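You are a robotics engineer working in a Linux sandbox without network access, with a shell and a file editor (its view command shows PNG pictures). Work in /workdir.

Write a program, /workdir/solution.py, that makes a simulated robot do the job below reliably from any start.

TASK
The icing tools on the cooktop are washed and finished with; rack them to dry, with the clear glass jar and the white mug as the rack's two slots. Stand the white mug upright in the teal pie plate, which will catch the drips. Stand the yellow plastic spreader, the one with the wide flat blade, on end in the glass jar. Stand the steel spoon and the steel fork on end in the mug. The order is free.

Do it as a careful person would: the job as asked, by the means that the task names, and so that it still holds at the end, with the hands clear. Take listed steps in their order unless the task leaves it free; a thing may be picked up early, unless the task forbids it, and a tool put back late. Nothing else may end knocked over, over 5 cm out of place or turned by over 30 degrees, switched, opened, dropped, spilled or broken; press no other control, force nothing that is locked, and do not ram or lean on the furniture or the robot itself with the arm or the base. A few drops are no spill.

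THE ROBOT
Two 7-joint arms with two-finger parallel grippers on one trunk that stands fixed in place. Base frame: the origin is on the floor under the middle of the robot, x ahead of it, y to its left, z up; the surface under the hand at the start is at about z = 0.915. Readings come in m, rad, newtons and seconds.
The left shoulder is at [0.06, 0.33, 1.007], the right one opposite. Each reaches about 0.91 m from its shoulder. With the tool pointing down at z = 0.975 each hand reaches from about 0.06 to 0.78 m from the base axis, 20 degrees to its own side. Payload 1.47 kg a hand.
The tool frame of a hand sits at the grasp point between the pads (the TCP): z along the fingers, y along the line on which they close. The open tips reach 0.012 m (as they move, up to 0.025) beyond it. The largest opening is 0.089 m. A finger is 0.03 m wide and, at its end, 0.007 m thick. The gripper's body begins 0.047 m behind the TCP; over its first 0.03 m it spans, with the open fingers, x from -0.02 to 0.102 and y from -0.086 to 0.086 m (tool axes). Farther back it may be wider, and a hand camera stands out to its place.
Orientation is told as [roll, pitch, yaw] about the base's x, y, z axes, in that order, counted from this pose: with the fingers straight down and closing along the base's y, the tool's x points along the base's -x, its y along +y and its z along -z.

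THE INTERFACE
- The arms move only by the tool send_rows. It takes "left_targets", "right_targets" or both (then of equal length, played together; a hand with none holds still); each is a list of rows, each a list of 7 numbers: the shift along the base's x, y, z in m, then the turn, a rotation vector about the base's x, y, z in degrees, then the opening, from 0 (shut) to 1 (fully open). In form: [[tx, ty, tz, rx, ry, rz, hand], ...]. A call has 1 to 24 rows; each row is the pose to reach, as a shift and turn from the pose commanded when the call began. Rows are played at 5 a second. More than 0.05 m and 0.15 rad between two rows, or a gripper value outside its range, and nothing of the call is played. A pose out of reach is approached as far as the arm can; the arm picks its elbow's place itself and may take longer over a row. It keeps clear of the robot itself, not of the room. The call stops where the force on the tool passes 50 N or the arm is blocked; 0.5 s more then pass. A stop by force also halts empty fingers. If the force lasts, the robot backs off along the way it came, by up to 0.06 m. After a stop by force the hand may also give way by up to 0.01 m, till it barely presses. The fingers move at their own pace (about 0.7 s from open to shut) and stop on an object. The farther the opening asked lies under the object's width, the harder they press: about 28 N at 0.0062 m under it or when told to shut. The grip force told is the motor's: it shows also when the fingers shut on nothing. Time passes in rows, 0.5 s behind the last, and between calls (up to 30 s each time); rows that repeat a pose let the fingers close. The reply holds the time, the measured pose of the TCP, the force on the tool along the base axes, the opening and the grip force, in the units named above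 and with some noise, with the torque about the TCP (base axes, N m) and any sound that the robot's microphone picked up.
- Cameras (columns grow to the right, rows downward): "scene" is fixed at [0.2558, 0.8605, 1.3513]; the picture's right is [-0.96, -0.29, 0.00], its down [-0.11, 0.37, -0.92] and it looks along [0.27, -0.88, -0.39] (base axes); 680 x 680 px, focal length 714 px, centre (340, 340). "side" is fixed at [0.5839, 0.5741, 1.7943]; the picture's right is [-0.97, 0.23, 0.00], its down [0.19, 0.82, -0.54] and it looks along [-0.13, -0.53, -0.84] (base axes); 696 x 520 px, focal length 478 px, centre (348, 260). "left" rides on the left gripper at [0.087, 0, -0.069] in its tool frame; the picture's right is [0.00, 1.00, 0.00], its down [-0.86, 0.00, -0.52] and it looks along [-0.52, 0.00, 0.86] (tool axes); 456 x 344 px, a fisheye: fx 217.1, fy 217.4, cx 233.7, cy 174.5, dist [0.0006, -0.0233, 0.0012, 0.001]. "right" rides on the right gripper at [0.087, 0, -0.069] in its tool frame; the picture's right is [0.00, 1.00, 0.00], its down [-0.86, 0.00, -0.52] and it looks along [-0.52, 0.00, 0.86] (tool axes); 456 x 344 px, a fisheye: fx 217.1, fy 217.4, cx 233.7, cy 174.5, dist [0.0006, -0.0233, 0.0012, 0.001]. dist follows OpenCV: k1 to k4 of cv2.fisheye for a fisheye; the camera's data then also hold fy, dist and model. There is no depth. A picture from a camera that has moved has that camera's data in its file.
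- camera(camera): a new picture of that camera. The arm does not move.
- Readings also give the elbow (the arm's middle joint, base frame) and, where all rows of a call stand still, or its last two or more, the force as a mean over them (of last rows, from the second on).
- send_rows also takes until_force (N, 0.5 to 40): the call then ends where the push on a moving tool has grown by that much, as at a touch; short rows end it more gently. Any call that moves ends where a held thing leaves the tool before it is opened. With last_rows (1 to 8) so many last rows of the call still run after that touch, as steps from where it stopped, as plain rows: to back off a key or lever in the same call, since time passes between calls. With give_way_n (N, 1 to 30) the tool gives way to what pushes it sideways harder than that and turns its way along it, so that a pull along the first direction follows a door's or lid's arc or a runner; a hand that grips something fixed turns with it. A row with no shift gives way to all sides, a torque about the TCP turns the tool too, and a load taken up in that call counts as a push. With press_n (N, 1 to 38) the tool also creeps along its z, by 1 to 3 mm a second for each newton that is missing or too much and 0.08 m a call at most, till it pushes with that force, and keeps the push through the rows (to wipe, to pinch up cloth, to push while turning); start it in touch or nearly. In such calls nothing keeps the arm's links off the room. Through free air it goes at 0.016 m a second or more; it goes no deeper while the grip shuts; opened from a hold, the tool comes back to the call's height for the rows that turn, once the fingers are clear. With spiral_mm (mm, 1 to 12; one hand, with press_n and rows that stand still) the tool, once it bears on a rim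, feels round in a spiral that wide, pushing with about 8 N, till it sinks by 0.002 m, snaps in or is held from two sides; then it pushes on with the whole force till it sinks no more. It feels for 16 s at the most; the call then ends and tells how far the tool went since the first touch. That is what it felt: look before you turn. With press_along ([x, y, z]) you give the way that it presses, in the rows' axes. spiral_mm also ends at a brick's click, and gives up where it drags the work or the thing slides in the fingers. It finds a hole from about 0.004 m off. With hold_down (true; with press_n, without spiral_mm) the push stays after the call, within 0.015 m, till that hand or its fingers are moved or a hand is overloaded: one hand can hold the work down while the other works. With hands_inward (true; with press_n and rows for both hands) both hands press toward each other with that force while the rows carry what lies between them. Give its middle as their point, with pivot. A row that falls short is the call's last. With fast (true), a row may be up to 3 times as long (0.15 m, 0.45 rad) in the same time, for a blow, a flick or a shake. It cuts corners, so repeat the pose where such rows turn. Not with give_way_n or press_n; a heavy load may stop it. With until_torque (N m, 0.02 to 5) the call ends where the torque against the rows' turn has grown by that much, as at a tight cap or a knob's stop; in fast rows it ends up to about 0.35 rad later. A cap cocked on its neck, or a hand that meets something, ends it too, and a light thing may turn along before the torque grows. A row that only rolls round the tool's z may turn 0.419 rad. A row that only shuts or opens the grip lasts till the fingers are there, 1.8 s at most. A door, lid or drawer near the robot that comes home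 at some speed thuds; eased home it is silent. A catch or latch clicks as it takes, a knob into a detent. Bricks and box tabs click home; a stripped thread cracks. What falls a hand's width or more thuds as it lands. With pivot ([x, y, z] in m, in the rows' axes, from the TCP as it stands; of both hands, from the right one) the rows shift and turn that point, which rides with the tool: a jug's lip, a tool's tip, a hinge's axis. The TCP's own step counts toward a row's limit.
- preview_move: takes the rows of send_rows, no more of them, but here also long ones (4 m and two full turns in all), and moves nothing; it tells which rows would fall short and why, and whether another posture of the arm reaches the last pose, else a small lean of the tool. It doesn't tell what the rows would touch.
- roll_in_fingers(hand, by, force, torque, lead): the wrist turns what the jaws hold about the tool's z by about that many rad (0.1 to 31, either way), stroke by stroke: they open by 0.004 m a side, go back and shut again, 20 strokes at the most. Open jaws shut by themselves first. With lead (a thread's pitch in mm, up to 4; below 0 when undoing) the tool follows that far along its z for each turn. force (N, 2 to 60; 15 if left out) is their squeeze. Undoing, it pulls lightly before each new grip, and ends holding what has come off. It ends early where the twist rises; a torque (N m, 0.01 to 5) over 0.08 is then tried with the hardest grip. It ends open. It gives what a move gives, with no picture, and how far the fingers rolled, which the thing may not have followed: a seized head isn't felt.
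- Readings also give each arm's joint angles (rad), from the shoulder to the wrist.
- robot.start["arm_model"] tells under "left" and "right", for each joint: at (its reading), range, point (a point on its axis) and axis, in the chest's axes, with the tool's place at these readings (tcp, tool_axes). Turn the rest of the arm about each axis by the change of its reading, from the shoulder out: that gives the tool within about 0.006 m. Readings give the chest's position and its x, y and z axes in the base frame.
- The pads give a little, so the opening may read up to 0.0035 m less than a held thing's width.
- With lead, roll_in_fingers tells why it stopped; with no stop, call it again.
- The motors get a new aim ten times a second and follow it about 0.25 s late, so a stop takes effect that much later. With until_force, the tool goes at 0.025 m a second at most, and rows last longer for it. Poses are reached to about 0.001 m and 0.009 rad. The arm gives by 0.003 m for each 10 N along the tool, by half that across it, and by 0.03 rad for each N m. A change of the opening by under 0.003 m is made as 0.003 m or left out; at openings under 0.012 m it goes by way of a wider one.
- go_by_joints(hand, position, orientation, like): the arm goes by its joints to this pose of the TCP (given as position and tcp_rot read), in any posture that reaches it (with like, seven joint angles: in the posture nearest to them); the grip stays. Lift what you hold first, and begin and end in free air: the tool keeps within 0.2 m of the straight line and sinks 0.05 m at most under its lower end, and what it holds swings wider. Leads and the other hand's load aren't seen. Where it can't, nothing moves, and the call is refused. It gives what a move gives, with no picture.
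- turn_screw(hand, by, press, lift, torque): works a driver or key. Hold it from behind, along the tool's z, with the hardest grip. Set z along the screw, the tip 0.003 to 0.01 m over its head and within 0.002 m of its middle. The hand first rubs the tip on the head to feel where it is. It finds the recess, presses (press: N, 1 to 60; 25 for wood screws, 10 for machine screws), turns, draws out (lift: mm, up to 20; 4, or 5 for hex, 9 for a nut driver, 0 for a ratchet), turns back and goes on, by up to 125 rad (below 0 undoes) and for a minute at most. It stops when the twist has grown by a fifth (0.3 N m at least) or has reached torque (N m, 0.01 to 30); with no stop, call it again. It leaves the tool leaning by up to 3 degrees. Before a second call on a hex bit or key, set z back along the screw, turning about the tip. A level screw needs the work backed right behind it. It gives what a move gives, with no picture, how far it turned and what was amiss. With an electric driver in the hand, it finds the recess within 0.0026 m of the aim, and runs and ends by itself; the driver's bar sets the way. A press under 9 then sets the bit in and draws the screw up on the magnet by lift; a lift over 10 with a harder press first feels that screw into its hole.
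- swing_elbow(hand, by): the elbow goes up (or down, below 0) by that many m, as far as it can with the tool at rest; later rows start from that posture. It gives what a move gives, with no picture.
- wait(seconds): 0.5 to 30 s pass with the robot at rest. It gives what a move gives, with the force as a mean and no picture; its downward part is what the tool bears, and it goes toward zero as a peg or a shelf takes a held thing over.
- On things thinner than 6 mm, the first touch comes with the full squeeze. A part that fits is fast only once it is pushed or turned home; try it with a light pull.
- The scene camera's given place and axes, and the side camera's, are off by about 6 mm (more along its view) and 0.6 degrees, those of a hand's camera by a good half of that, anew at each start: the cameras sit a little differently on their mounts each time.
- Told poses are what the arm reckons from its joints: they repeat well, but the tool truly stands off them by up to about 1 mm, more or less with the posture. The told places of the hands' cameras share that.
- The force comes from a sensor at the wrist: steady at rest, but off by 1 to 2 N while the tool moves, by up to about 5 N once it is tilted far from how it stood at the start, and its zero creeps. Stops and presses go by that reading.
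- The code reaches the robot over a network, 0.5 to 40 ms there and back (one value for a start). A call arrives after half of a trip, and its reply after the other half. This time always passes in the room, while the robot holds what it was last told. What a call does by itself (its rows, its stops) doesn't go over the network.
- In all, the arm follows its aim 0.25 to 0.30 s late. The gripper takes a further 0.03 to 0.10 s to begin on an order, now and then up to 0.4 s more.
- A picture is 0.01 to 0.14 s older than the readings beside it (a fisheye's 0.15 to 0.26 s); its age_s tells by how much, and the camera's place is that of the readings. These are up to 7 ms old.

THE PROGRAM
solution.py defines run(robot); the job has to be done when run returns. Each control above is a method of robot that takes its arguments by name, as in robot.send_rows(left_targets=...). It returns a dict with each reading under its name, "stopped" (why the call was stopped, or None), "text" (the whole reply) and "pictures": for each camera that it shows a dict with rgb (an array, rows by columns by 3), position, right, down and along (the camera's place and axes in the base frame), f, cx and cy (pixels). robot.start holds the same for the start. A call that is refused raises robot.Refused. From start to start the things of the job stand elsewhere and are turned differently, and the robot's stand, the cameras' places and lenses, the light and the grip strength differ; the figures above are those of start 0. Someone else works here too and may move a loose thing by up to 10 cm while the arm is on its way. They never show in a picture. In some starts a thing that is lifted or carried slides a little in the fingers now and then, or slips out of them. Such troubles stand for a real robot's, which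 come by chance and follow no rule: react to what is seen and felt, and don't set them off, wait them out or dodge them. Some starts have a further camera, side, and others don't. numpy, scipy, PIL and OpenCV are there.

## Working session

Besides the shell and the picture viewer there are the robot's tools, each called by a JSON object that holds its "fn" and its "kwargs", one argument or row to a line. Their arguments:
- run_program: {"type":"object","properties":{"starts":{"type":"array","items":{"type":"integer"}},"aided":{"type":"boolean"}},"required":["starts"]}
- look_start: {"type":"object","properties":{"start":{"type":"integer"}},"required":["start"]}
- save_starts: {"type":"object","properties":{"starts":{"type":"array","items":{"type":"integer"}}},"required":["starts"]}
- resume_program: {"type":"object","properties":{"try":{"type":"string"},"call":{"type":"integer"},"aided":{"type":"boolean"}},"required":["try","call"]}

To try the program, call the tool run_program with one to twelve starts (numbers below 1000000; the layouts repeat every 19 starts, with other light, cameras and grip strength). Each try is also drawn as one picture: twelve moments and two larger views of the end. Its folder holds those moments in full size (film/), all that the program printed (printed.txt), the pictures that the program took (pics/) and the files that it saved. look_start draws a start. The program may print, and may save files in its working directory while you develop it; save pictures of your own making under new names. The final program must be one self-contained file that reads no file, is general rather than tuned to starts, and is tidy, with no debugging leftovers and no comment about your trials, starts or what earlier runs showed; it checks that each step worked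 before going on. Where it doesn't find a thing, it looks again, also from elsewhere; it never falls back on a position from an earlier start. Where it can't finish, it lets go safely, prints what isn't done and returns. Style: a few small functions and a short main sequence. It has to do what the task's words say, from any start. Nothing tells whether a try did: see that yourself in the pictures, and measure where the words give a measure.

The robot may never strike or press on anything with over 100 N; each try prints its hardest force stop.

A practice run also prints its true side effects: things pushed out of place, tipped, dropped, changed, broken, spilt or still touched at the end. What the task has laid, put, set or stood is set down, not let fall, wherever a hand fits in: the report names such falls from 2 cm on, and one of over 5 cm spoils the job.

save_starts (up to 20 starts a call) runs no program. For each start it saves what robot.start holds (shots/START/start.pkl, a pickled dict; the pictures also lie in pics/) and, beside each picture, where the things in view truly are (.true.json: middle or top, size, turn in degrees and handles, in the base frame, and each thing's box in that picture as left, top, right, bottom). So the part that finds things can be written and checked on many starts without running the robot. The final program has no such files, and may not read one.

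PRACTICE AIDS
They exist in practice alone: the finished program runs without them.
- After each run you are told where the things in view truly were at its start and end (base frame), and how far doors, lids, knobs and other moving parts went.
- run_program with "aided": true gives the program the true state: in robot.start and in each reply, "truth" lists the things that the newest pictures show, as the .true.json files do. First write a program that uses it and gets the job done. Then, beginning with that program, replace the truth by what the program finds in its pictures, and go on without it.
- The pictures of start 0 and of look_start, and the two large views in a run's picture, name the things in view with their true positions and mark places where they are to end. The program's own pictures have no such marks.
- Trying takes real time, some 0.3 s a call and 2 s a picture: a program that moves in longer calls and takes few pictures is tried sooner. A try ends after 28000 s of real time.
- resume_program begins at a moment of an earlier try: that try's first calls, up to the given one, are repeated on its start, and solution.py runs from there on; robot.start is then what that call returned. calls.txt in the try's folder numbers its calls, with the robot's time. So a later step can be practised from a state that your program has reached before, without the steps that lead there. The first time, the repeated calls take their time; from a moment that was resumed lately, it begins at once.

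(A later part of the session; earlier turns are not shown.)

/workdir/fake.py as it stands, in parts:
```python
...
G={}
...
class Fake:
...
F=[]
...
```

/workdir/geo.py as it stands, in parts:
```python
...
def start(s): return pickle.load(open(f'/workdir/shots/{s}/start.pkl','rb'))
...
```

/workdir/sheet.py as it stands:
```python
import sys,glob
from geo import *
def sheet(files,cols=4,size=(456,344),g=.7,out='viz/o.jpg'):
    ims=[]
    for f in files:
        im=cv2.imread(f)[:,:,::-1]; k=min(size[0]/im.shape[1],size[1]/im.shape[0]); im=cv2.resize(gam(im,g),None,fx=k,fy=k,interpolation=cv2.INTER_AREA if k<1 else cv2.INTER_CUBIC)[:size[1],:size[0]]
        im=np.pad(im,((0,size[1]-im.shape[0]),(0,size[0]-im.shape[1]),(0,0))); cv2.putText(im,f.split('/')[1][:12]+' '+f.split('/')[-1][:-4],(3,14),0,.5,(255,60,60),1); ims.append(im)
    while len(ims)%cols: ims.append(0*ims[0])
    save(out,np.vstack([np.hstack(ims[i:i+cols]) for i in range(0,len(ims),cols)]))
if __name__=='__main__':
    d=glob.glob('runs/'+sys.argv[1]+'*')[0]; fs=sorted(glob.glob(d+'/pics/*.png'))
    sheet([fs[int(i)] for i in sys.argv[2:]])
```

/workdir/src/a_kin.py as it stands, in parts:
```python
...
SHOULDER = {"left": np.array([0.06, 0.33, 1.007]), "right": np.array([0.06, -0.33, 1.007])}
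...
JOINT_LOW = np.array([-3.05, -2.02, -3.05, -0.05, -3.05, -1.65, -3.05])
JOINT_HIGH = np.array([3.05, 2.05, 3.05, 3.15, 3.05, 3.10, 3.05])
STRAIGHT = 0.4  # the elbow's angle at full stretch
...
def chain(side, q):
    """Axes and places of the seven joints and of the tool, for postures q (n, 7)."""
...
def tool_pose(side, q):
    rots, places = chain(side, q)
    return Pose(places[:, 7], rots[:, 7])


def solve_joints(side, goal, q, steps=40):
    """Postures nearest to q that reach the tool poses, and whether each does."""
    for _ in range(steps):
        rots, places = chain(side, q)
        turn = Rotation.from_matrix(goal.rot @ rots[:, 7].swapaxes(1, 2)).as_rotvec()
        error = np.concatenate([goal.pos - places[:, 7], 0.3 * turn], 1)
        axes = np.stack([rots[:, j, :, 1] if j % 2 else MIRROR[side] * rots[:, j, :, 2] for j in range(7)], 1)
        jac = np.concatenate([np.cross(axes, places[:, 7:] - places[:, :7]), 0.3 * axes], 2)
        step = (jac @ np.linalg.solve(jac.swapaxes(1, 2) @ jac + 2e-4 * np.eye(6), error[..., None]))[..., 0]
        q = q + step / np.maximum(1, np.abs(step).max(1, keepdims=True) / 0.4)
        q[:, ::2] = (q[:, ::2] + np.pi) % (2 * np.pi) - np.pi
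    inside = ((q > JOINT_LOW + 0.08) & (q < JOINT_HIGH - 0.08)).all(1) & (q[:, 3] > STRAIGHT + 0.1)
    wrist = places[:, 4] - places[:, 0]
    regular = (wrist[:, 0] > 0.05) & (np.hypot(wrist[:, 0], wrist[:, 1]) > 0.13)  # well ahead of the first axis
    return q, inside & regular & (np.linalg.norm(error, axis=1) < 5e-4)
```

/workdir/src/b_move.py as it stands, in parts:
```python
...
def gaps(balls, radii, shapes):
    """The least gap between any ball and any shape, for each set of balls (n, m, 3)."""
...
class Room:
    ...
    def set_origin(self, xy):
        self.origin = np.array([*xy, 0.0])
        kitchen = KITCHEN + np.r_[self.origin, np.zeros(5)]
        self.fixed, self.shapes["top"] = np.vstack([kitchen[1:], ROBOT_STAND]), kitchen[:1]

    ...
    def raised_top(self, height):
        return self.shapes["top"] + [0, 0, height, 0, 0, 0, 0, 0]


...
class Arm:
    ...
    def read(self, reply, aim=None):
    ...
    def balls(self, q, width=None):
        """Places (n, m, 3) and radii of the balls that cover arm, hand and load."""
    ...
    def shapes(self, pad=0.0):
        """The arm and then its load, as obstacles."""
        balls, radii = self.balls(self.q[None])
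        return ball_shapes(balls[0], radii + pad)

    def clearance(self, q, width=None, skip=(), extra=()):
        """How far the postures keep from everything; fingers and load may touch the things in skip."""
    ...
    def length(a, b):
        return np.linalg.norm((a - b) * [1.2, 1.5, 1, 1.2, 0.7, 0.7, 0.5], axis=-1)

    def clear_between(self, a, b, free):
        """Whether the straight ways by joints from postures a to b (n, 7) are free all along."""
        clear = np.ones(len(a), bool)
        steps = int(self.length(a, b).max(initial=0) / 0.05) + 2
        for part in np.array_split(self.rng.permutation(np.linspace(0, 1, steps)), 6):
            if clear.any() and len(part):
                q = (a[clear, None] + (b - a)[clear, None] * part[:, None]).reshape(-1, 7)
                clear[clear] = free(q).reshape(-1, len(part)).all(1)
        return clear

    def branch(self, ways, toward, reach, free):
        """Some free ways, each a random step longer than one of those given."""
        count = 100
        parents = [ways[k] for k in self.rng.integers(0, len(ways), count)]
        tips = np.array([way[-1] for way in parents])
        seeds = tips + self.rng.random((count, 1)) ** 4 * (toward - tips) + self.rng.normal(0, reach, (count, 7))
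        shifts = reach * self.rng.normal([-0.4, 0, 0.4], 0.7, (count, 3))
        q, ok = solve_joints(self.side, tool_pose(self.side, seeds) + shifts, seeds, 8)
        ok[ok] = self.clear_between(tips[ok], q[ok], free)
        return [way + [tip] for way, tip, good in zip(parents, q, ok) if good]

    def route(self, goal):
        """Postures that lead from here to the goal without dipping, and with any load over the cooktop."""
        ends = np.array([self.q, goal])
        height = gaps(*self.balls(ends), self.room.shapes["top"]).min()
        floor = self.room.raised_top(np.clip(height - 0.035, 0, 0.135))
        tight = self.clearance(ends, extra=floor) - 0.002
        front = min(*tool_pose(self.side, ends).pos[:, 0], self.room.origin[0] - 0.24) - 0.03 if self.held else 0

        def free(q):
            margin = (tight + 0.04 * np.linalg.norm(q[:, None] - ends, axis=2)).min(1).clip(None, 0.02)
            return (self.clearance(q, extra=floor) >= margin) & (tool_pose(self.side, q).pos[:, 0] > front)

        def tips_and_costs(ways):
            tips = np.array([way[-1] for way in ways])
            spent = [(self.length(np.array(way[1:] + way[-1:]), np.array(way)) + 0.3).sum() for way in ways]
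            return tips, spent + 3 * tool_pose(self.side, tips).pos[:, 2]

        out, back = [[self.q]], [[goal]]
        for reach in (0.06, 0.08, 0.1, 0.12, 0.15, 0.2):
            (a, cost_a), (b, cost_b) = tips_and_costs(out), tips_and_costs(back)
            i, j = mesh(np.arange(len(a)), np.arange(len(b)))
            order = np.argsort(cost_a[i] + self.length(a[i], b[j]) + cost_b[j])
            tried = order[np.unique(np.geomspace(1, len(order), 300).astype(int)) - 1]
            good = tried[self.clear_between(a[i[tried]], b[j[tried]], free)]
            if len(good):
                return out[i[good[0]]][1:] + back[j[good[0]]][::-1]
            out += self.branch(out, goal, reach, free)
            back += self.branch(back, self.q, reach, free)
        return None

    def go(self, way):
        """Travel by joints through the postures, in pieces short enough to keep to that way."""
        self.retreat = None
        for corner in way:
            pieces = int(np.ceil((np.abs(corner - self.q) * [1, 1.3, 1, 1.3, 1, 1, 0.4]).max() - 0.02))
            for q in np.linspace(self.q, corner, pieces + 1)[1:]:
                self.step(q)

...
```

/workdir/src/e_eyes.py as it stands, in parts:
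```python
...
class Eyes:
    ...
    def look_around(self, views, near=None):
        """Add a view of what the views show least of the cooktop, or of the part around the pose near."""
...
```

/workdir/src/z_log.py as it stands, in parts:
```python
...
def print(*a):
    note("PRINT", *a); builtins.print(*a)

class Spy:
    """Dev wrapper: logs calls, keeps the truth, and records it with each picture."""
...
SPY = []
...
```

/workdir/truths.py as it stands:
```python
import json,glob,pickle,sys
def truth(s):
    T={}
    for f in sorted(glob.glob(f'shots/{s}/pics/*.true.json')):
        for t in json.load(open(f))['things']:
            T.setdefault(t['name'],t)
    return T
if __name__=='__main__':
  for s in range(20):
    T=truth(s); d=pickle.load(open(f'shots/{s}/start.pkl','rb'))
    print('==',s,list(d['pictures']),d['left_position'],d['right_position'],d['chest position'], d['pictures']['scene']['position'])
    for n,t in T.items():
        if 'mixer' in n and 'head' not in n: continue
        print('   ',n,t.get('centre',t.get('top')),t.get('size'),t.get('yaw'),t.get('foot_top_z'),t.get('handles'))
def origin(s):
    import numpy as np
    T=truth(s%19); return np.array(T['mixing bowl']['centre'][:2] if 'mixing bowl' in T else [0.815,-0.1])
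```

```bash
cd /workdir && cat fake.py; cat lg.py; ls runs | tail -20
```

```text
"""Kinematic stand-in for the robot, for planner tests."""
import sys,time,os,glob,builtins,copy
os.environ['OMP_NUM_THREADS']='1'
from geo import start
from truths import truth,origin
G={}
for f in sorted(glob.glob('/workdir/src/[a-fz]_*.py')): exec(compile(open(f).read(),f,'exec'),G)
globals().update({k:v for k,v in G.items() if k not in('print','__name__','__builtins__')})
LOG=[]
G['note']=lambda *a: LOG.append(' '.join(map(str,a)))
G['print']=lambda *a: LOG.append('PRINT '+' '.join(map(str,a)))
G['open']=lambda *a: open('/dev/null','a')
MID={'mug':[.018,0,.047],'spreader':[0,0,.008],'spoon':[0,0,.009],'fork':[0,0,.011],'jar':[0,0,.067],'plate':[0,0,.015]}
class Fake:
    class Refused(Exception): pass
    def __init__(s,st,seed=None):
        s.start=start(st); T=truth(st); s.o=np.r_[origin(st),0]
        s.q={k:np.array(s.start[k+'_joint angles']) for k in('left','right')}; s.gap={'left':.089,'right':.089}
        s.p={n:true_pose(n,T[NAMES[n]]) for n in NAMES}; s.held={}; s.t=0; s.high={}; s.lifts=0
        if seed is not None:
            rng=np.random.default_rng(seed); room=Room(); room.set_origin(s.o[:2])
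            for n in s.p: room.put(n,s.p[n])
            while True:
                n=rng.choice(list(NAMES)); p=s.p[n]+rng.uniform(.04,.1)*heading(rng.uniform(0,7))
                if n not in('plate','jar'): p.rot=turned(rng.uniform(-.5,.5))@p.rot
                b=BALLS.get(n,np.array([[0,0,.02,COLUMNS.get(n,[[0,0]])[0][1]]])); P=p.carry(b[:,:3])
                if gaps(P[None],b[:,3],room.without([n,'top']))[0]>.01 and (P[:,:2]-b[:,3:]-s.o[:2]>COOKTOP[0]).all() and (P[:,:2]+b[:,3:]-s.o[:2]<COOKTOP[1]).all(): break
            s.p[n]=p; s.moved=n
        s.start=dict(s.start,truth=s.truth())
    def tool(s,k): return tool_pose(k,s.q[k][None])[0]
    def truth(s):
        for k,(n,h) in s.held.items(): s.p[n]=s.tool(k)@h; s.high[n]=max(s.high.get(n,0),s.p[n].pos[2])
        return [dict(name=NAMES[n],centre=p.carry(np.array([MID[n]]))[0].tolist(),yaw=np.degrees(np.arctan2(p.rot[1,0],p.rot[0,0])),tilt=round(np.degrees(np.arccos(min(1,p.rot[2,2])))),foot_top_z=[round(p.pos[2],3),0]) for n,p in s.p.items()]
    def reply(s,stopped=None):
        r=dict(time=s.t,stopped=stopped,text='time',truth=s.truth())
        for k in s.q:
            p=s.tool(k); r.update({k+'_joint angles':s.q[k].tolist(),k+'_finger_gap':s.gap[k],k+'_contact_force':[0,0,0],k+'_position':p.pos.tolist(),k+'_tcp_rot':Rotation.from_matrix(p.rot@TOOL_DOWN).as_euler('xyz').tolist()})
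        return r
    def go_by_joints(s,hand,position,orientation,like):
        P=tool_pose(hand,np.linspace(s.q[hand],like,12)).pos
        if min(P[0,2],P[-1,2])-P[:,2].min()>.045: LOG.append('SINK %.3f'%(min(P[0,2],P[-1,2])-P[:,2].min()))
        s.t+=.6+np.abs(like-s.q[hand]).max()/.8; s.q[hand]=np.array(like); return s.reply()
    def camera(s,camera):
        s.t+=1.2
        c=s.tool(camera)@CAMERA
        return dict(pictures={camera:dict(s.start['pictures'][camera],position=c.pos,right=c.rot[:,0],down=c.rot[:,1],along=c.rot[:,2])},truth=s.truth())
    def send_rows(s,left_targets=None,right_targets=None,until_force=None):
        k='left' if left_targets else 'right'; rows=np.array(left_targets or right_targets); p0=s.tool(k); r=rows[-1]
        s.t+=.5+(np.linalg.norm(r[:3])/.025 if until_force else .2*len(rows))
        n=int(np.linalg.norm(r[:3])/.003)+2
        for u in np.linspace(0,1,n)[1:]:
            q,ok=solve_joints(k,Pose((p0.pos+u*r[:3])[None],(Rotation.from_rotvec(np.radians(u*r[3:6])).as_matrix()@p0.rot)[None]),s.q[k][None],3); s.q[k]=q[0]
            if until_force and k in s.held:
                nm,h=s.held[k]; p=s.tool(k)@h; up=abs(p.rot[2,0])>.7
                foot=p.carry((FOOT[nm] if up else np.zeros(3))[None])[0]
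                if foot[2]<=(.926 if up and nm in TWIN else .919 if up or nm=='mug' else .915): return s.reply('TOUCH')
        if (q>JOINT_HIGH).any() or (q<JOINT_LOW).any() or q[0,3]<.3: LOG.append('LIMIT '+str(q.round(2)))
        w=r[6]*.089
        if w==0 and k not in s.held:
            t=s.tool(k); nm=min(BALLS,key=lambda n:np.linalg.norm(s.p[n].carry(BALLS[n][:,:3])-t.pos,axis=1).min())
            hand=nm in [v[0] for v in s.held.values()]
            if nm!='mug' and not hand:
                y=s.p[nm].rot.T@t.rot[:,1]; m=t.pos+.012*t.rot[:,2]; m[2]=TOP; s.p[nm]=Pose(m,turned(np.arctan(-y[0]/y[1])))@Pose(-m)@s.p[nm]
            s.lifts+=1; s.held[k]=(nm,t.inverse()@s.p[nm]); s.gap[k]=.004 if hand else .026 if nm=='spreader' else .008
        elif w>0: s.truth(); s.held.pop(k,None); s.gap[k]=w
        return s.reply()
F=[]
G['find_cooktop']=lambda v:(9,tuple(F[-1].o[:2]))
G['calibrate']=lambda v,o:({k:Pose([0,0,0]) for k in SHOULDER},o)
G['likely_places']=lambda v,n,*a:[F[-1].p[n]]
def fit(self,n,v,pose): F[-1].truth(); return (F[-1].p[n],.5) if pose.near(F[-1].p[n],.02,.3 if n not in ROUND else 9) else (pose,-.2)
def standing(self,n,v):
    p=F[-1].p[n]; self.room.put(n,p); return np.linalg.norm((p.pos-F[-1].p[RACK[n]].pos)[:2])<.05
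Eyes.fit,Eyes.standing,Eyes.check_hold=fit,standing,lambda self,arm:[]
def one(st,seed=None,show=False):
    LOG.clear(); f=Fake(st,seed); t=time.time(); F.append(f)
    try: G['run'](f)
    except Trouble as e: LOG.append('PRINT FATAL '+str(e))
    cl=[float(l.split('clear ')[1][:6]) for l in LOG if l.startswith('hover')]
    builtins.print(st,seed,getattr(f,'moved',''),'sim %.0f cpu %.0f'%(f.t,time.time()-t),'lifts',f.lifts,'minclear %.3f'%min(cl),'high',*['%.2f'%v for v in f.high.values()],[l[6:] if l[0]=='P' else l for l in LOG if l.startswith(('PRINT','SINK','LIMIT','survey','hold look')) and l!="PRINT done ['fork', 'mug', 'spoon', 'spreader']"],flush=True)
    if show: builtins.print('\n'.join(l[:150] for l in LOG if 'inhand' not in l or show>1))
if __name__=='__main__':
    for a in sys.argv[1:]:
        st,*seed=a.rstrip('v').split(':'); one(int(st),int(seed[0]) if seed else None,a.count('v'))
import sys,re,glob
# python3 lg.py RUNDIR [from [to]] : compact log
d=glob.glob('runs/*'+sys.argv[1])[-1]; a=int(sys.argv[2]) if len(sys.argv)>2 else 0; b=int(sys.argv[3]) if len(sys.argv)>3 else 9999
n=0; last=None
for l in open(d+'/log.txt'):
    l=l.rstrip(); m=re.match(r'  (\d+) ',l)
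    if m: n=int(m.group(1))
    if not a<=n<=b: continue
    if 'inhand' in l:
        k=re.search(r'mm (\[.*?\])',l).group(1); v=[int(x) for x in k[1:-1].split()]
        if last and max(abs(x-y) for x,y in zip(v,last))<2: continue
        last=v; print(l[5:]); continue
    if ' pic ' in l or (' go ' in l and 'dq' not in l and len(l)<85): continue
    if 'line' in l and len(sys.argv)<=2 and 'stopped' not in l and '[\'' not in l: continue
    if l.startswith(('hover','meeting')) and len(sys.argv)<=2: continue
    print(re.sub(r'stopped in row \d+ \(\w+ hand\): |; the commanded pose.*','',l)[:170])
006_start41
006_start42
006_start43
006_start44
006_start47
006_start49
007_start7
008_start7
009_start7
010_start10
010_start12
010_start13
010_start14
010_start15
010_start16
010_start17
010_start18
010_start30
010_start38
010_start8
```

```bash
cd /workdir && sed -i 's/for n in s.p: room.put(n,s.p\[n\])/for n in s.p: _put(room,n,s.p[n])/; s/%min(cl)/%min(cl,default=-1)/' fake.py && timeout 200 python3 fake.py 11v 2>&1 | head -30; python3 - <<'E'
from geo import start
from truths import origin
import numpy as np
for st in range(19):
    s=start(st); o=np.r_[origin(st),0]
    print(st,o.round(3), (np.array(s['left_position'])-o).round(3),(np.array(s['right_position'])-o).round(3), np.round(s['right_elbow']-o,3))
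E
```

```text
11 None  sim 0 cpu 1 lifts 0 minclear -1.000 high ['Stopped: the right arm finds no clear way.', 'Not done: the mug is not seen standing in the plate.', 'Not done: the spreader is not seen standing in the jar.', 'Not done: the fork is not seen standing in the mug.', 'Not done: the spoon is not seen standing in the mug.']
cooktop 9 (np.float64(0.815), np.float64(-0.1))
PRINT Stopped: the right arm finds no clear way.
PRINT Not done: the mug is not seen standing in the plate.
PRINT Not done: the spreader is not seen standing in the jar.
PRINT Not done: the fork is not seen standing in the mug.
PRINT Not done: the spoon is not seen standing in the mug.
0 [ 0.665 -0.1    0.   ] [-0.304  0.252  1.177] [-0.304 -0.051  1.214] [-0.612 -0.289  1.299]
1 [ 0.715 -0.1    0.   ] [-0.348  0.235  1.152] [-0.341 -0.016  1.213] [-0.656 -0.247  1.304]
2 [ 0.765 -0.05   0.   ] [-0.402  0.196  1.161] [-0.4   -0.092  1.174] [-0.72  -0.34   1.298]
3 [ 0.565 -0.15   0.   ] [-0.186  0.25   1.229] [-0.227 -0.047  1.245] [-0.529 -0.254  1.294]
4 [ 0.765 -0.15   0.   ] [-0.391  0.268  1.22 ] [-0.41  -0.016  1.148] [-0.725 -0.279  1.287]
5 [ 0.665 -0.15   0.   ] [-0.287  0.252  1.21 ] [-0.332 -0.055  1.226] [-0.62  -0.289  1.284]
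6 [ 0.715 -0.1    0.   ] [-0.346  0.232  1.16 ] [-0.35  -0.039  1.191] [-0.663 -0.285  1.299]
7 [ 0.665 -0.15   0.   ] [-0.359  0.243  1.253] [-0.313 -0.021  1.191] [-0.621 -0.269  1.291]
8 [ 0.665 -0.15   0.   ] [-0.29   0.263  1.183] [-0.323 -0.04   1.151] [-0.657 -0.274  1.285]
9 [ 0.665 -0.15   0.   ] [-0.287  0.253  1.191] [-0.321 -0.038  1.156] [-0.655 -0.271  1.286]
10 [ 0.665 -0.15   0.   ] [-0.297  0.284  1.195] [-0.305 -0.005  1.194] [-0.616 -0.25   1.296]
11 [ 0.815 -0.1    0.   ] [-0.467  0.279  1.158] [-0.6   -0.48   1.156] [-0.816 -0.136  1.283]
12 [ 0.665 -0.15   0.   ] [-0.303  0.302  1.188] [-0.313 -0.021  1.194] [-0.62  -0.267  1.291]
13 [ 0.665 -0.15   0.   ] [-0.287  0.249  1.165] [-0.3    0.01   1.218] [-0.602 -0.231  1.3  ]
14 [ 0.715 -0.15   0.   ] [-0.348  0.288  1.233] [-0.361 -0.016  1.213] [-0.661 -0.258  1.294]
15 [ 0.665 -0.1    0.   ] [-0.31   0.266  1.169] [-0.295 -0.03   1.156] [-0.617 -0.285  1.299]
16 [ 0.665 -0.15   0.   ] [-0.301  0.294  1.212] [-0.329 -0.05   1.206] [-0.628 -0.289  1.283]
17 [ 0.615 -0.15   0.   ] [-0.243  0.272  1.196] [-0.251  0.006  1.218] [-0.558 -0.228  1.301]
18 [ 0.715 -0.2    0.   ] [-0.343  0.323  1.185] [-0.364  0.025  1.158] [-0.678 -0.233  1.285]
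```

```bash
cd /workdir && cat > t11.py <<'E'
from fake import *
f=Fake(11); F.append(f); SPY.append(Spy(f))
e=G['Eyes'](SPY[-1]); e.room.set_origin(f.o[:2]); a=e.arms[1]
print(a.q.round(2), a.at.pos, a.clearance(a.q[None]))
b,r=a.balls(a.q[None])
for i in range(len(r)):
    print(i,b[0,i].round(3),r[i],gaps(b[:,i:i+1],r[i:i+1],e.room.fixed).round(3))
print(solve_joints('right',a.at[None],a.q[None]))
E
python3 t11.py 2>&1 | head -40; grep -n "" runs/010_start30/log.txt | head -30 | cut -c1-200; ls runs/*start30 runs/*start49 runs/*start11 -d
```

```text
[-1.   -0.56 -0.01  2.01 -0.    1.7   2.13] [ 0.215  -0.5796  1.1564] [0.01245011]
0 [ 0.06  -0.33   1.007] 0.09 [0.167]
1 [ 0.028 -0.281  1.1  ] 0.07 [0.198]
2 [ 0.002 -0.24   1.176] 0.055 [0.166]
3 [ 0.02  -0.222  1.283] 0.068 [0.145]
4 [-0.079 -0.285  1.282] 0.068 [0.178]
5 [-0.051 -0.316  1.33 ] 0.055 [0.225]
6 [-0.017 -0.342  1.37 ] 0.055 [0.257]
7 [ 0.055 -0.326  1.374] 0.055 [0.211]
8 [ 0.092 -0.385  1.383] 0.05 [0.151]
9 [ 0.081 -0.451  1.39 ] 0.045 [0.139]
10 [ 0.09  -0.504  1.396] 0.042 [0.127]
11 [ 0.132 -0.542  1.403] 0.068 [0.06]
12 [ 0.191 -0.505  1.403] 0.055 [0.013]
13 [ 0.215 -0.58   1.403] 0.054 [0.012]
14 [ 0.215 -0.58   1.338] 0.048 [0.018]
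15 [ 0.215 -0.58   1.311] 0.046 [0.02]
16 [ 0.255 -0.58   1.254] 0.031 [0.019]
17 [ 0.123 -0.58   1.23 ] 0.022 [0.123]
18 [ 0.155 -0.58   1.259] 0.018 [0.097]
19 [ 0.215 -0.562  1.271] 0.04 [0.014]
20 [ 0.215 -0.598  1.271] 0.04 [0.041]
21 [ 0.215 -0.558  1.231] 0.032 [0.02]
22 [ 0.215 -0.602  1.231] 0.032 [0.052]
23 [ 0.215 -0.513  1.208] 0.02 [0.024]
24 [ 0.215 -0.646  1.208] 0.02 [0.075]
25 [ 0.215 -0.525  1.176] 0.016 [0.028]
26 [ 0.215 -0.634  1.176] 0.016 [0.079]
27 [ 0.215 -0.531  1.148] 0.015 [0.029]
28 [ 0.215 -0.628  1.148] 0.015 [0.08]
(array([[-0.99981919, -0.56328025, -0.00964081,  2.00651155, -0.00518993,
         1.69833867,  2.13296186]]), array([ True]))
1:  1 [1.3] line l [0.358 0.16  1.169] F [-0.1, -0.3, -0.2] gap 0.0889   
2:  2 pic left survey
3:  3 [2.5] line r [ 0.215 -0.579  1.185] F [-0.6, -0.2, 0.5] gap 0.0889   
4:  4 pic right survey
5:  5 [3.8] line l [0.358 0.159 1.19 ] F [-0.2, -0.5, -0.3] gap 0.0889   
6:  6 pic left survey
7:  7 [4.9] line r [ 0.215 -0.58   1.204] F [-1.9, -0.3, 1.0] gap 0.0889   
8:  8 pic right survey
9:  9 [6.3] line l [0.357 0.16  1.21 ] F [-0.6, -0.9, -0.8] gap 0.0889   
10:  10 pic left survey
11:  11 [7.5] line r [ 0.215 -0.58   1.225] F [-2.4, -0.3, 1.8] gap 0.0889   
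12:  12 pic right survey
13:PRINT Stopped: the cooktop is not to be seen.
14:PRINT Not done: the mug is not seen standing in the plate.
15:PRINT Not done: the spreader is not seen standing in the jar.
16:PRINT Not done: the fork is not seen standing in the mug.
17:PRINT Not done: the spoon is not seen standing in the mug.
runs/005_start30
runs/006_start49
runs/010_start30ls: cannot access 'runs/*start11': No such file or directory
```

```bash
cd /workdir && cat > t11.py <<'E'
from fake import *
f=Fake(11); F.append(f); SPY.append(Spy(f))
e=G['Eyes'](SPY[-1]); e.room.set_origin(f.o[:2]); a=e.arms[1]
A=G['Arm']; r0=A.route; b0=A.branch
def route(self,goal):
    t=time.time(); w=r0(self,goal); print('route',self.side,goal.round(2),tool_pose(self.side,goal[None]).pos.round(2),None if w is None else np.round(w,2),'%.1f'%(time.time()-t)); return w
def branch(self,ways,*k):
    r=b0(self,ways,*k); print('  branch',len(ways),len(r)); return r
A.route=route; A.branch=branch
try: e.look_around([])
except Trouble as t: print(t)
E
python3 t11.py 2>&1 | head -60
```

```text
  branch 1 11
  branch 1 77
  branch 12 13
  branch 78 61
  branch 25 12
  branch 139 58
  branch 37 13
  branch 197 44
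  branch 50 9
  branch 241 34
  branch 59 6
  branch 275 20
route right [-0.36 -0.36  0.76  2.01 -0.07  0.55  1.27] [[ 0.57 -0.09  1.21]] None 0.4
  branch 1 13
  branch 1 81
  branch 14 17
  branch 82 69
  branch 31 14
  branch 151 60
  branch 45 8
  branch 211 43
  branch 53 8
  branch 254 33
  branch 61 7
  branch 287 21
route right [-0.39 -0.37  0.79  2.01 -0.03  0.54  1.25] [[ 0.57 -0.09  1.21]] None 0.3
  branch 1 14
  branch 1 71
  branch 15 16
  branch 72 65
  branch 31 18
  branch 137 45
  branch 49 8
  branch 182 46
  branch 57 11
  branch 228 35
  branch 68 7
  branch 263 20
route right [-0.53 -0.43  0.89  2.01  0.11  0.55  1.15] [[ 0.57 -0.09  1.21]] None 0.3
the right arm finds no clear way
```

```bash
cd /workdir && python3 - <<'E'
import re
p='src/b_move.py'; s=open(p).read()
s=s.replace("""        count = 100
        parents = [ways[k] for k in self.rng.integers(0, len(ways), count)]
""","""        count = 100
        order = np.argsort(self.length(np.array([way[-1] for way in ways]), toward))
        parents = [ways[order[int(k)]] for k in len(ways) * self.rng.random(count) ** 3]
""")
s=s.replace("for reach in (0.06, 0.08, 0.1, 0.12, 0.15, 0.2):","for reach in (0.06, 0.08, 0.1, 0.12, 0.15, 0.2) * 5:")
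open(p,'w').write(s)
E
python3 t11.py 2>&1 | grep -v branch | head -60
```

```text
route right [-0.36 -0.36  0.76  2.01 -0.07  0.55  1.27] [[ 0.57 -0.09  1.21]] None 2.2
route right [-0.39 -0.37  0.79  2.01 -0.03  0.54  1.25] [[ 0.57 -0.09  1.21]] None 2.3
route right [-0.53 -0.43  0.89  2.01  0.11  0.55  1.15] [[ 0.57 -0.09  1.21]] [[-0.97 -0.58 -0.11  2.07 -0.06  1.56  1.9 ]
 [-0.85 -0.39 -0.15  1.43 -0.14  1.95  1.69]
 [-0.85 -0.51 -0.13  1.53 -0.17  2.08  1.72]
 [-0.83 -0.92  0.49  1.7  -0.09  2.33  2.25]
 [-0.82 -0.75  0.5   1.9   0.01  1.89  2.24]
 [-0.76 -0.92  0.37  1.99  0.    2.02  2.11]
 [-0.85 -0.73  0.38  1.99  0.12  1.74  2.06]
 [-0.79 -0.78  0.34  1.84  0.16  1.78  2.03]
 [-0.8  -0.59  0.49  2.01  0.12  1.32  2.02]
 [-0.53 -0.43  0.89  2.01  0.11  0.55  1.15]] 2.2
```

```bash
cd /workdir && cat > t11b.py <<'E'
from fake import *
f=Fake(11); F.append(f); SPY.append(Spy(f))
e=G['Eyes'](SPY[-1]); e.room.set_origin(f.o[:2]); a=e.arms[1]
rng=np.random.default_rng(0)
n=60000
q=a.q+rng.normal(0,1,(n,7))*[.6,.4,.8,.4,.6,.6,1]
q=q[((q>JOINT_LOW+.1)&(q<JOINT_HIGH-.1)).all(1)]
r,p=chain('right',q); w=p[:,4]-p[:,0]; c=p[:,6]-p[:,0]
az=np.degrees(np.arctan2(c[:,1],c[:,0]))
cl=a.clearance(q)
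reg=(w[:,0]>.05)&(np.hypot(w[:,0],w[:,1])>.13)
for lo in range(-70,-10,5):
    m=(az>lo)&(az<lo+5)&reg&(r[:,7,2,2]<-.7)
    i=np.nonzero(m)[0]; k=i[cl[i].argmax()]
    print(lo,m.sum(),'free',(cl[m]>.02).mean().round(3),'best %.3f'%cl[k],q[k].round(2),w[k].round(2),p[k,7].round(2))
E
python3 t11b.py; grep -h "dq" runs/010*/log.txt | head -20 | cut -c1-150; grep -E "go r|line r" runs/006_start49/log.txt | head -8 | cut -c1-150
```

```text
-70 440 free 0.339 best 0.063 [-1.   -0.59 -0.15  1.96  0.08  2.35  1.54] [ 0.06 -0.2   0.41] [ 0.12 -0.45  1.18]
-65 466 free 0.112 best 0.054 [-2.18 -0.69  0.38  1.36 -0.11  2.34  2.32] [ 0.12 -0.06  0.56] [ 0.07 -0.46  1.34]
-60 461 free 0.022 best 0.053 [-1.38 -0.74  0.11  1.9   0.13  2.51  1.18] [ 0.07 -0.11  0.46] [ 0.12 -0.38  1.21]
-55 523 free 0.017 best 0.044 [-2.25 -1.1   0.34  1.97  0.37  2.21  2.29] [ 0.13 -0.06  0.44] [ 0.16 -0.46  1.2 ]
-50 501 free 0.006 best 0.032 [-1.31 -0.7   0.25  1.69 -0.25  2.7   2.94] [ 0.12 -0.06  0.5 ] [ 0.07 -0.36  1.27]
-45 517 free 0.004 best 0.023 [-1.09 -0.68  0.31  1.6  -0.62  1.93  0.76] [ 0.14 -0.    0.52] [ 0.14 -0.54  1.38]
-40 480 free 0.006 best 0.031 [-1.27 -1.08  0.42  2.34 -0.24  1.76  1.83] [ 0.15 -0.01  0.33] [ 0.13 -0.49  1.15]
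-35 504 free 0.016 best 0.061 [-1.57 -0.95  0.38  1.75 -0.35  2.02  1.3 ] [0.15 0.03 0.48] [ 0.1  -0.46  1.32]
-30 508 free 0.01 best 0.071 [-0.62 -0.74  0.26  1.76 -0.72  2.34  0.68] [0.13 0.04 0.49] [ 0.1  -0.46  1.32]
-25 456 free 0.022 best 0.068 [-1.35 -0.72  0.48  1.53 -0.59  2.46  2.75] [0.18 0.03 0.52] [ 0.09 -0.41  1.34]
-20 488 free 0.045 best 0.070 [-0.45 -0.83  0.23  2.18 -0.36  2.29  1.14] [0.15 0.02 0.38] [ 0.12 -0.41  1.17]
-15 455 free 0.101 best 0.110 [-2.   -0.79  0.21  1.12 -0.06  2.09  1.7 ] [0.12 0.1  0.59] [ 0.09 -0.43  1.46]
  251 [397.8] go r [ 0.372 -0.201  1.297] F [-0.6, 0.4, 0.0] gap 0.0301 dq 0.17  
  391 [628.4] go l [0.498 0.038 1.229] F [-0.2, -0.9, -1.5] gap 0.0091 dq 0.15  ['stops so far: 1']
  392 [629.4] go l [0.462 0.004 1.164] F [-0.6, -1.1, -1.0] gap 0.0091 dq 0.12  ['stops so far: 1']
  54 [88.6] go r [ 0.45  -0.03   1.202] F [-0.1, 0.4, 0.3] gap 0.0495 dq 0.13  
  68 [109.5] go l [ 0.311 -0.175  1.113] F [0.7, 0.3, 0.0] gap 0.0601 dq 0.14  
  146 [229.1] go l [0.546 0.076 1.11 ] F [0.1, 0.2, 0.2] gap 0.0335 dq 0.14  
  116 [178.6] go r [ 0.549 -0.249  1.147] F [-0.1, -0.2, 0.4] gap 0.03 dq 0.14  
  117 [181.5] go r [ 0.556 -0.234  1.123] F [-0.5, -0.2, -0.1] gap 0.03 dq 0.25  
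  55 [83.5] go l [0.611 0.289 1.198] F [0.4, 0.2, -0.6] gap 0.026 dq 0.21  
  145 [214.9] go r [ 0.302 -0.129  1.181] F [-0.4, -0.4, 0.1] gap 0.03 dq 0.46  
  237 [348.3] go r [ 0.283 -0.09   1.169] F [-0.1, -0.6, -0.3] gap 0.03 dq 0.53  ['stops so far: 1']
  3 [4.2] go l [0.561 0.192 1.142] F [-0.4, -0.1, -0.4] gap 0.0889 dq 0.17  
  128 [180.9] go l [ 0.379 -0.034  1.172] F [0.5, -0.7, -0.5] gap 0.0029 dq 0.17  
  11 [15.8] go r [ 0.518 -0.329  1.193] F [0.3, -0.1, 0.0] gap 0.0888 dq 0.17  
  32 [56.9] go r [ 0.573 -0.4    1.153] F [0.3, 0.0, 0.2] gap 0.0888 dq 0.12  
  257 [342.2] go l [0.623 0.18  1.223] F [0.2, 0.1, 0.2] gap 0.0888 dq 0.13  
  284 [383.7] go r [ 0.334 -0.439  1.275] F [0.1, -0.2, -0.2] gap 0.032 dq 0.95  
  324 [446.6] go r [ 0.342 -0.356  1.202] F [-0.2, 0.0, -0.1] gap 0.032 dq 2.23  
  374 [518.5] go l [ 0.565 -0.376  1.161] F [0.3, 0.1, -0.6] gap 0.0026 dq 0.55  
  3 [4.1] go l [0.609 0.241 1.142] F [0.1, 0.1, -0.4] gap 0.0887 dq 0.16  
  5 [7.4] go r [ 0.545 -0.318  1.123] F [-0.1, 0.0, 0.2] gap 0.0889   
  7 [9.4] go r [ 0.56  -0.176  1.152] F [0.1, 0.0, 0.0] gap 0.0889   
  13 [15.5] go r [ 0.624 -0.292  1.095] F [0.1, 0.0, 0.2] gap 0.0889   
  14 [17.8] line r [ 0.624 -0.292  1.095] F [-0.1, 0.1, 0.0] gap 0.0449   
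  16 [18.6] line r [ 0.624 -0.292  1.095] F [0.0, -0.2, -0.1] gap 0.0449   
  17 [23.2] line r [ 0.623 -0.292  0.996] F [1.3, -0.7, 1.6] gap 0.0449   
  19 [24.7] line r [ 0.624 -0.293  0.995] F [0.4, -0.5, 0.0] gap 0.0749   
  20 [26.3] line r [ 0.623 -0.293  1.095] F [0.1, 0.0, -0.2] gap 0.0749   
```

```bash
cd /workdir && ls runs/006_start49 runs/010_start30; head -12 runs/006_start49/calls.txt | cut -c1-330; head -8 runs/005_start30/calls.txt | cut -c1-330; ls shots/11 shots/11/pics; python3 -c "
from sheet import sheet
import glob
sheet(sorted(glob.glob('shots/11/pics/*.png')),2,640)"
```

```text
runs/006_start49:
calls.txt
film
film.png
log.txt
pics
printed.txt
shots.jsonl
solution.py

runs/010_start30:
calls.txt
film
film.png
log.txt
pics
printed.txt
shots.jsonl
solution.py
1 3.3 s go_by_joints
2 3.3 s camera
3 4.8 s go_by_joints
4 4.8 s camera
5 7.4 s go_by_joints
6 7.4 s camera
7 9.4 s go_by_joints
8 9.4 s camera
9 11.0 s go_by_joints
10 11.0 s camera
11 11.0 s camera
12 13.2 s go_by_joints
1 3.2 s go_by_joints
2 3.2 s camera
3 5.2 s go_by_joints
4 5.2 s camera
5 6.4 s go_by_joints
6 7.8 s go_by_joints
7 9.2 s go_by_joints
8 10.8 s go_by_joints
shots/11:
pics
start.pkl

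shots/11/pics:
000_left.json
000_left.png
000_left.true.json
000_right.json
000_right.png
000_right.true.json
000_scene.json
000_scene.png
000_scene.true.json
000_side.json
000_side.png
000_side.true.jsonTraceback (most recent call last):
  File "<string>", line 4, in <module>
    sheet(sorted(glob.glob('shots/11/pics/*.png')),2,640)
    ~~~~~^^^^^^^^^^^^^^^^^^^^^^^^^^^^^^^^^^^^^^^^^^^^^^^^
  File "/workdir/sheet.py", line 6, in sheet
    im=cv2.imread(f)[:,:,::-1]; k=min(size[0]/im.shape[1],size[1]/im.shape[0]); im=cv2.resize(gam(im,g),None,fx=k,fy=k,interpolation=cv2.INTER_AREA if k<1 else cv2.INTER_CUBIC)[:size[1],:size[0]]
                                      ~~~~^^^
TypeError: 'int' object is not subscriptable
```

```bash
cd /workdir && python3 -c "
from sheet import sheet
import glob
sheet(sorted(glob.glob('shots/11/pics/*.png')),2,(640,520))"
```

```text
(no output)
```

View /workdir/viz/o.jpg

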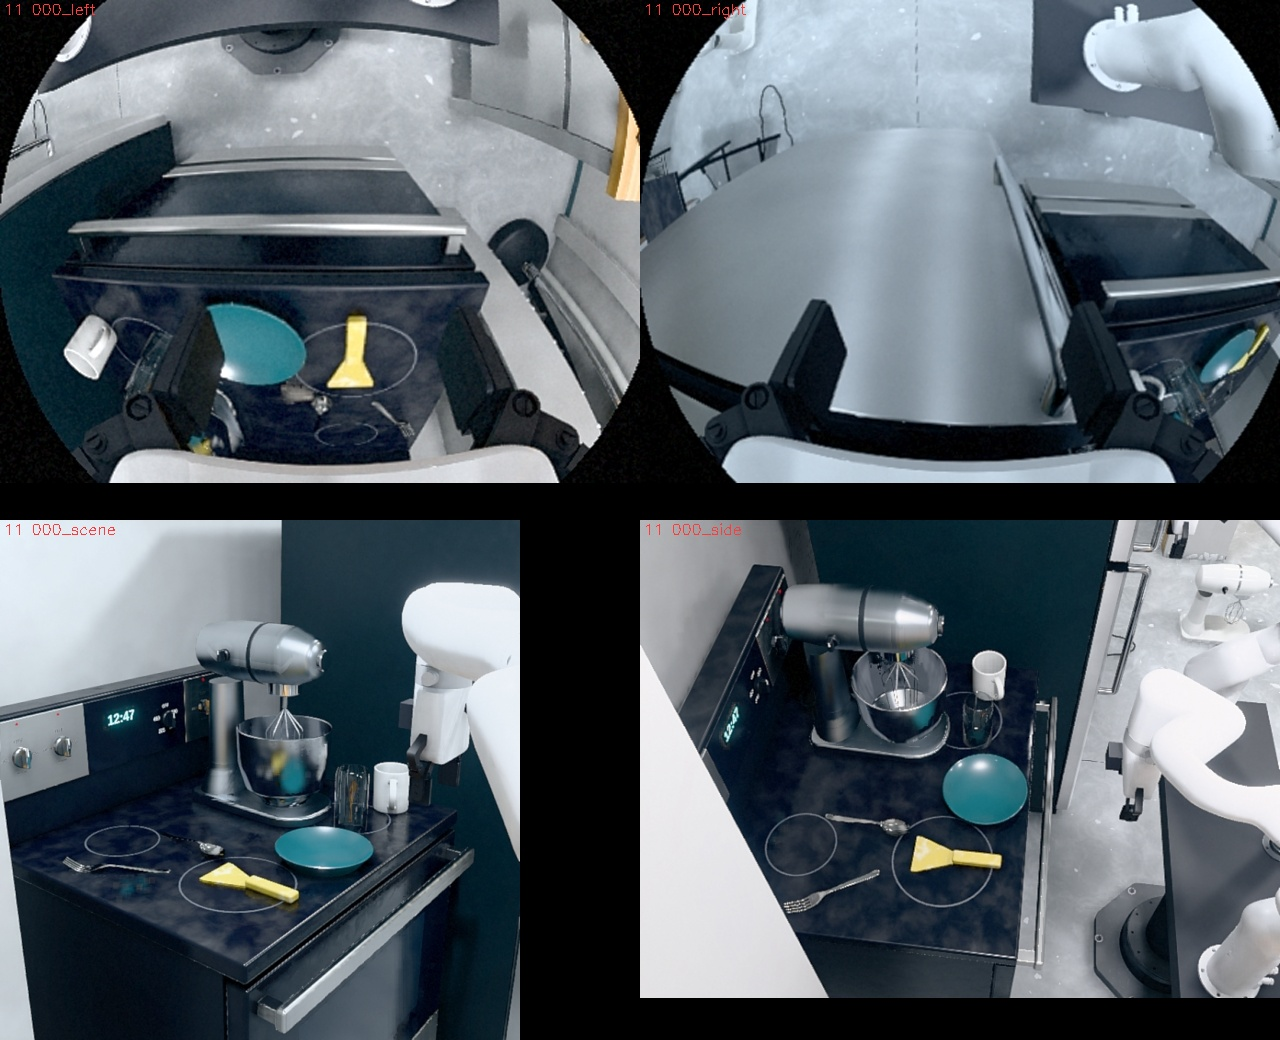

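```bash
cd /workdir && cat > t11c.py <<'E'
from fake import *
f=Fake(11); F.append(f); SPY.append(Spy(f))
e=G['Eyes'](SPY[-1]); e.room.set_origin(f.o[:2]); a=e.arms[1]
goals=np.array([[-0.36,-0.36,0.76,2.01,-0.07,0.55,1.27],[-0.53,-0.43,0.89,2.01,0.11,0.55,1.15],[0.2,-0.2,0.1,1.9,0,1.3,-1.5]])
print(tool_pose('right',goals).pos, a.clearance(goals))
def route(self,goal):
    """via-point optimisation"""
    ends=np.array([self.q,goal])
    height = gaps(*self.balls(ends), self.room.shapes["top"]).min()
    floor = self.room.raised_top(np.clip(height - 0.035, 0, 0.135))
    tight = self.clearance(ends, extra=floor) - 0.002
    def lack(q,most):
        margin=(tight + 0.04 * np.linalg.norm(q[:, None] - ends, axis=2)).min(1).clip(None, most)
        return (margin-self.clearance(q,extra=floor)).clip(0)
    for corners in (1,2,3,3,4):
        mean=np.linspace(*ends,corners+2)[1:-1]; spread=np.full(mean.shape,.45)
        for it in range(14):
            n=120
            via=self.rng.normal(mean,spread,(n,corners,7)); via[0]=mean
            ways=np.concatenate([np.tile(ends[0],(n,1,1)),via,np.tile(ends[1],(n,1,1))],1)
            u=(np.arange(8)+.5)/8
            q=(ways[:,:-1,None]+np.diff(ways,axis=1)[:,:,None]*u[:,None]).reshape(-1,7)
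            r,p=chain(self.side,via.reshape(-1,7)); w=p[:,4]-p[:,0]
            bad=((.06-w[:,0]).clip(0)+(.14-np.hypot(w[:,0],w[:,1])).clip(0)).reshape(n,-1).sum(1)+.3*(.15-np.minimum(via-JOINT_LOW,JOINT_HIGH-via)).clip(0).sum((1,2))
            L=lack(q,.035).reshape(n,-1)
            cost=100*(L.max(1)+L.mean(1)+bad)+.3*self.length(ways[:,1:],ways[:,:-1]).sum(1)
            k=np.argsort(cost)[:14]
            mean=via[k].mean(0); spread=.3*spread+.8*via[k].std(0)
        way=np.vstack([ends[:1],via[k[0]],ends[1:]])
        q=np.vstack([np.linspace(x,y,40) for x,y in zip(way,way[1:])])
        if lack(q,.02).max()==0 and bad[k[0]]<.01: return way,np.sort(self.clearance(q)[20:]).min()
for g in goals:
    for s in range(5):
        a.rng=np.random.default_rng(s); t=time.time(); w=route(a,g); print(None if w is None else (len(w[0]),w[1].round(3), a.length(w[0][1:],w[0][:-1]).sum().round(2)),'%.1f'%(time.time()-t))
print(w[0].round(2))
E
python3 t11c.py 2>&1 | head -60
```

```text
[[ 0.5658378  -0.08618648  1.20968406]
 [ 0.56592172 -0.08568155  1.20928185]
 [ 0.49250524 -0.19515098  1.10324974]] [0.10695414 0.10694461 0.10706129]
(4, np.float64(0.046), np.float64(4.35)) 0.5
(4, np.float64(0.035), np.float64(4.48)) 0.5
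(4, np.float64(0.049), np.float64(4.56)) 0.5
None 1.8
None 1.8
(4, np.float64(0.041), np.float64(4.7)) 0.5
(3, np.float64(0.038), np.float64(3.99)) 0.2
(4, np.float64(0.04), np.float64(4.18)) 0.5
(4, np.float64(0.035), np.float64(4.02)) 0.5
(4, np.float64(0.044), np.float64(4.18)) 0.5
None 1.7
None 1.8
None 1.8
None 1.6
(5, np.float64(0.035), np.float64(5.85)) 1.2
[[-1.   -0.56 -0.01  2.01 -0.    1.7   2.13]
 [-1.9  -1.2   0.22  1.73 -0.16  2.53  1.38]
 [-0.32 -0.36  0.86  1.84  0.32  1.93  0.51]
 [-0.13 -0.31  0.41  1.54  0.16  1.71 -0.59]
 [ 0.2  -0.2   0.1   1.9   0.    1.3  -1.5 ]]
```

```bash
cd /workdir && cp -r src /tmp/src_bak1 && python3 - <<'E'
p='src/a_kin.py'; s=open(p).read()
old=s[s.index("    inside = ((q > JOINT_LOW"):]
s=s.replace(old,"""    return q, (leeway(side, q) > 0.02) & (np.linalg.norm(error, axis=1) < 5e-4)
""")
s=s.replace('''def solve_joints(side''','''def leeway(side, q):
    """Roughly how far the arm is from the end of a joint, from full stretch, and from the wrist being over the
    shoulder, where it may flip to another posture."""
    wrist = chain(side, q)[1][:, 4] - SHOULDER[side]
    joints = np.minimum(np.minimum(q - JOINT_LOW, JOINT_HIGH - q).min(1), q[:, 3] - STRAIGHT)
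    return np.minimum.reduce([joints / 4, wrist[:, 0] - 0.03, np.hypot(wrist[:, 0], wrist[:, 1]) - 0.11])


def solve_joints(side''')
open(p,'w').write(s)
p='src/b_move.py'; s=open(p).read()
old=s[s.index("    def clear_between"):s.index("    def go(self, way)")]
new='''    def bend(self, ends, corners, lack):
        """A short and low way between two postures, with corners that are bred to lack as little room as may be."""
        mean, spread = np.linspace(*ends, corners + 2), np.pad(np.full((corners, 1), self.rng.uniform(0.2, 0.5)), 1)[:, 1:2]
        for _ in range(12 if corners else 0):
            ways = self.rng.normal(mean, spread, (100, *mean.shape))
            short = lack(ways, 20 // corners + 2, 0.035)
            cost = 100 * (short.max(1) + short.mean(1)) + 0.3 * self.length(ways[:, 1:], ways[:, :-1]).sum(1)
            cost += tool_pose(self.side, ways.reshape(-1, 7)).pos[:, 2].reshape(len(ways), -1).max(1)
            best = ways[np.argsort(cost)[:12]]
            mean, spread = best.mean(0), 0.3 * spread + 0.8 * best.std(0)
        return mean

    def route(self, goal):
        """Postures that lead from here to the goal without dipping, and with any load over the cooktop."""
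        ends = np.array([self.q, goal])
        height = gaps(*self.balls(ends), self.room.shapes["top"]).min()
        floor = self.room.raised_top(np.clip(height - 0.045, 0, 0.125))
        front = min(*tool_pose(self.side, ends).pos[:, 0], self.room.origin[0] - 0.24) - 0.05 if self.held else -1

        def slack(q):
            ahead = tool_pose(self.side, q).pos[:, 0] - front
            return np.minimum.reduce([self.clearance(q, extra=floor), leeway(self.side, q), ahead])

        def lack(ways, steps, wanted):
            q = np.linspace(ways[:, :-1], ways[:, 1:], steps, axis=2).reshape(-1, 7)
            margin = (tight + 0.04 * np.linalg.norm(q[:, None] - ends, axis=2)).min(1).clip(None, wanted)
            return (margin - slack(q)).clip(0).reshape(len(ways), -1)

        tight = slack(ends) - 0.002
        for corners in (0, 1, 1, 2, 2, 2, 3, 2, 3, 2, 3, 3):
            way = self.bend(ends, corners, lack)
            if not lack(way[None], 60, 0.02 if corners else 0.03).any():
                return way[1:]
        return None

'''
s=s.replace(old,new).replace("                if way:\n","                if way is not None:\n")
open(p,'w').write(s)
E
cat > t11c.py <<'E'
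from fake import *
f=Fake(11); F.append(f); SPY.append(Spy(f))
e=G['Eyes'](SPY[-1]); e.room.set_origin(f.o[:2]); a=e.arms[1]
goals=np.array([[-0.36,-0.36,0.76,2.01,-0.07,0.55,1.27],[-0.53,-0.43,0.89,2.01,0.11,0.55,1.15],[0.2,-0.2,0.1,1.9,0,1.3,-1.5]])
for g in goals:
    for s in range(5):
        a.rng=np.random.default_rng(s); t=time.time(); w=a.route(g)
        if w is not None:
            w=np.vstack([a.q,w]); q=np.vstack([np.linspace(x,y,40) for x,y in zip(w,w[1:])])
        print(None if w is None else (len(w),float(a.clearance(q)[20:].min().round(3)), float(a.length(w[1:],w[:-1]).sum().round(2))),'%.1f'%(time.time()-t))
print(w)
E
python3 t11c.py 2>&1 | head -60
```

```text
None 3.9
None 3.7
None 4.3
None 4.3
None 4.0
None 3.8
None 4.0
None 4.3
None 4.2
None 4.6
None 5.5
None 4.5
None 4.4
None 4.6
None 4.2
None
```

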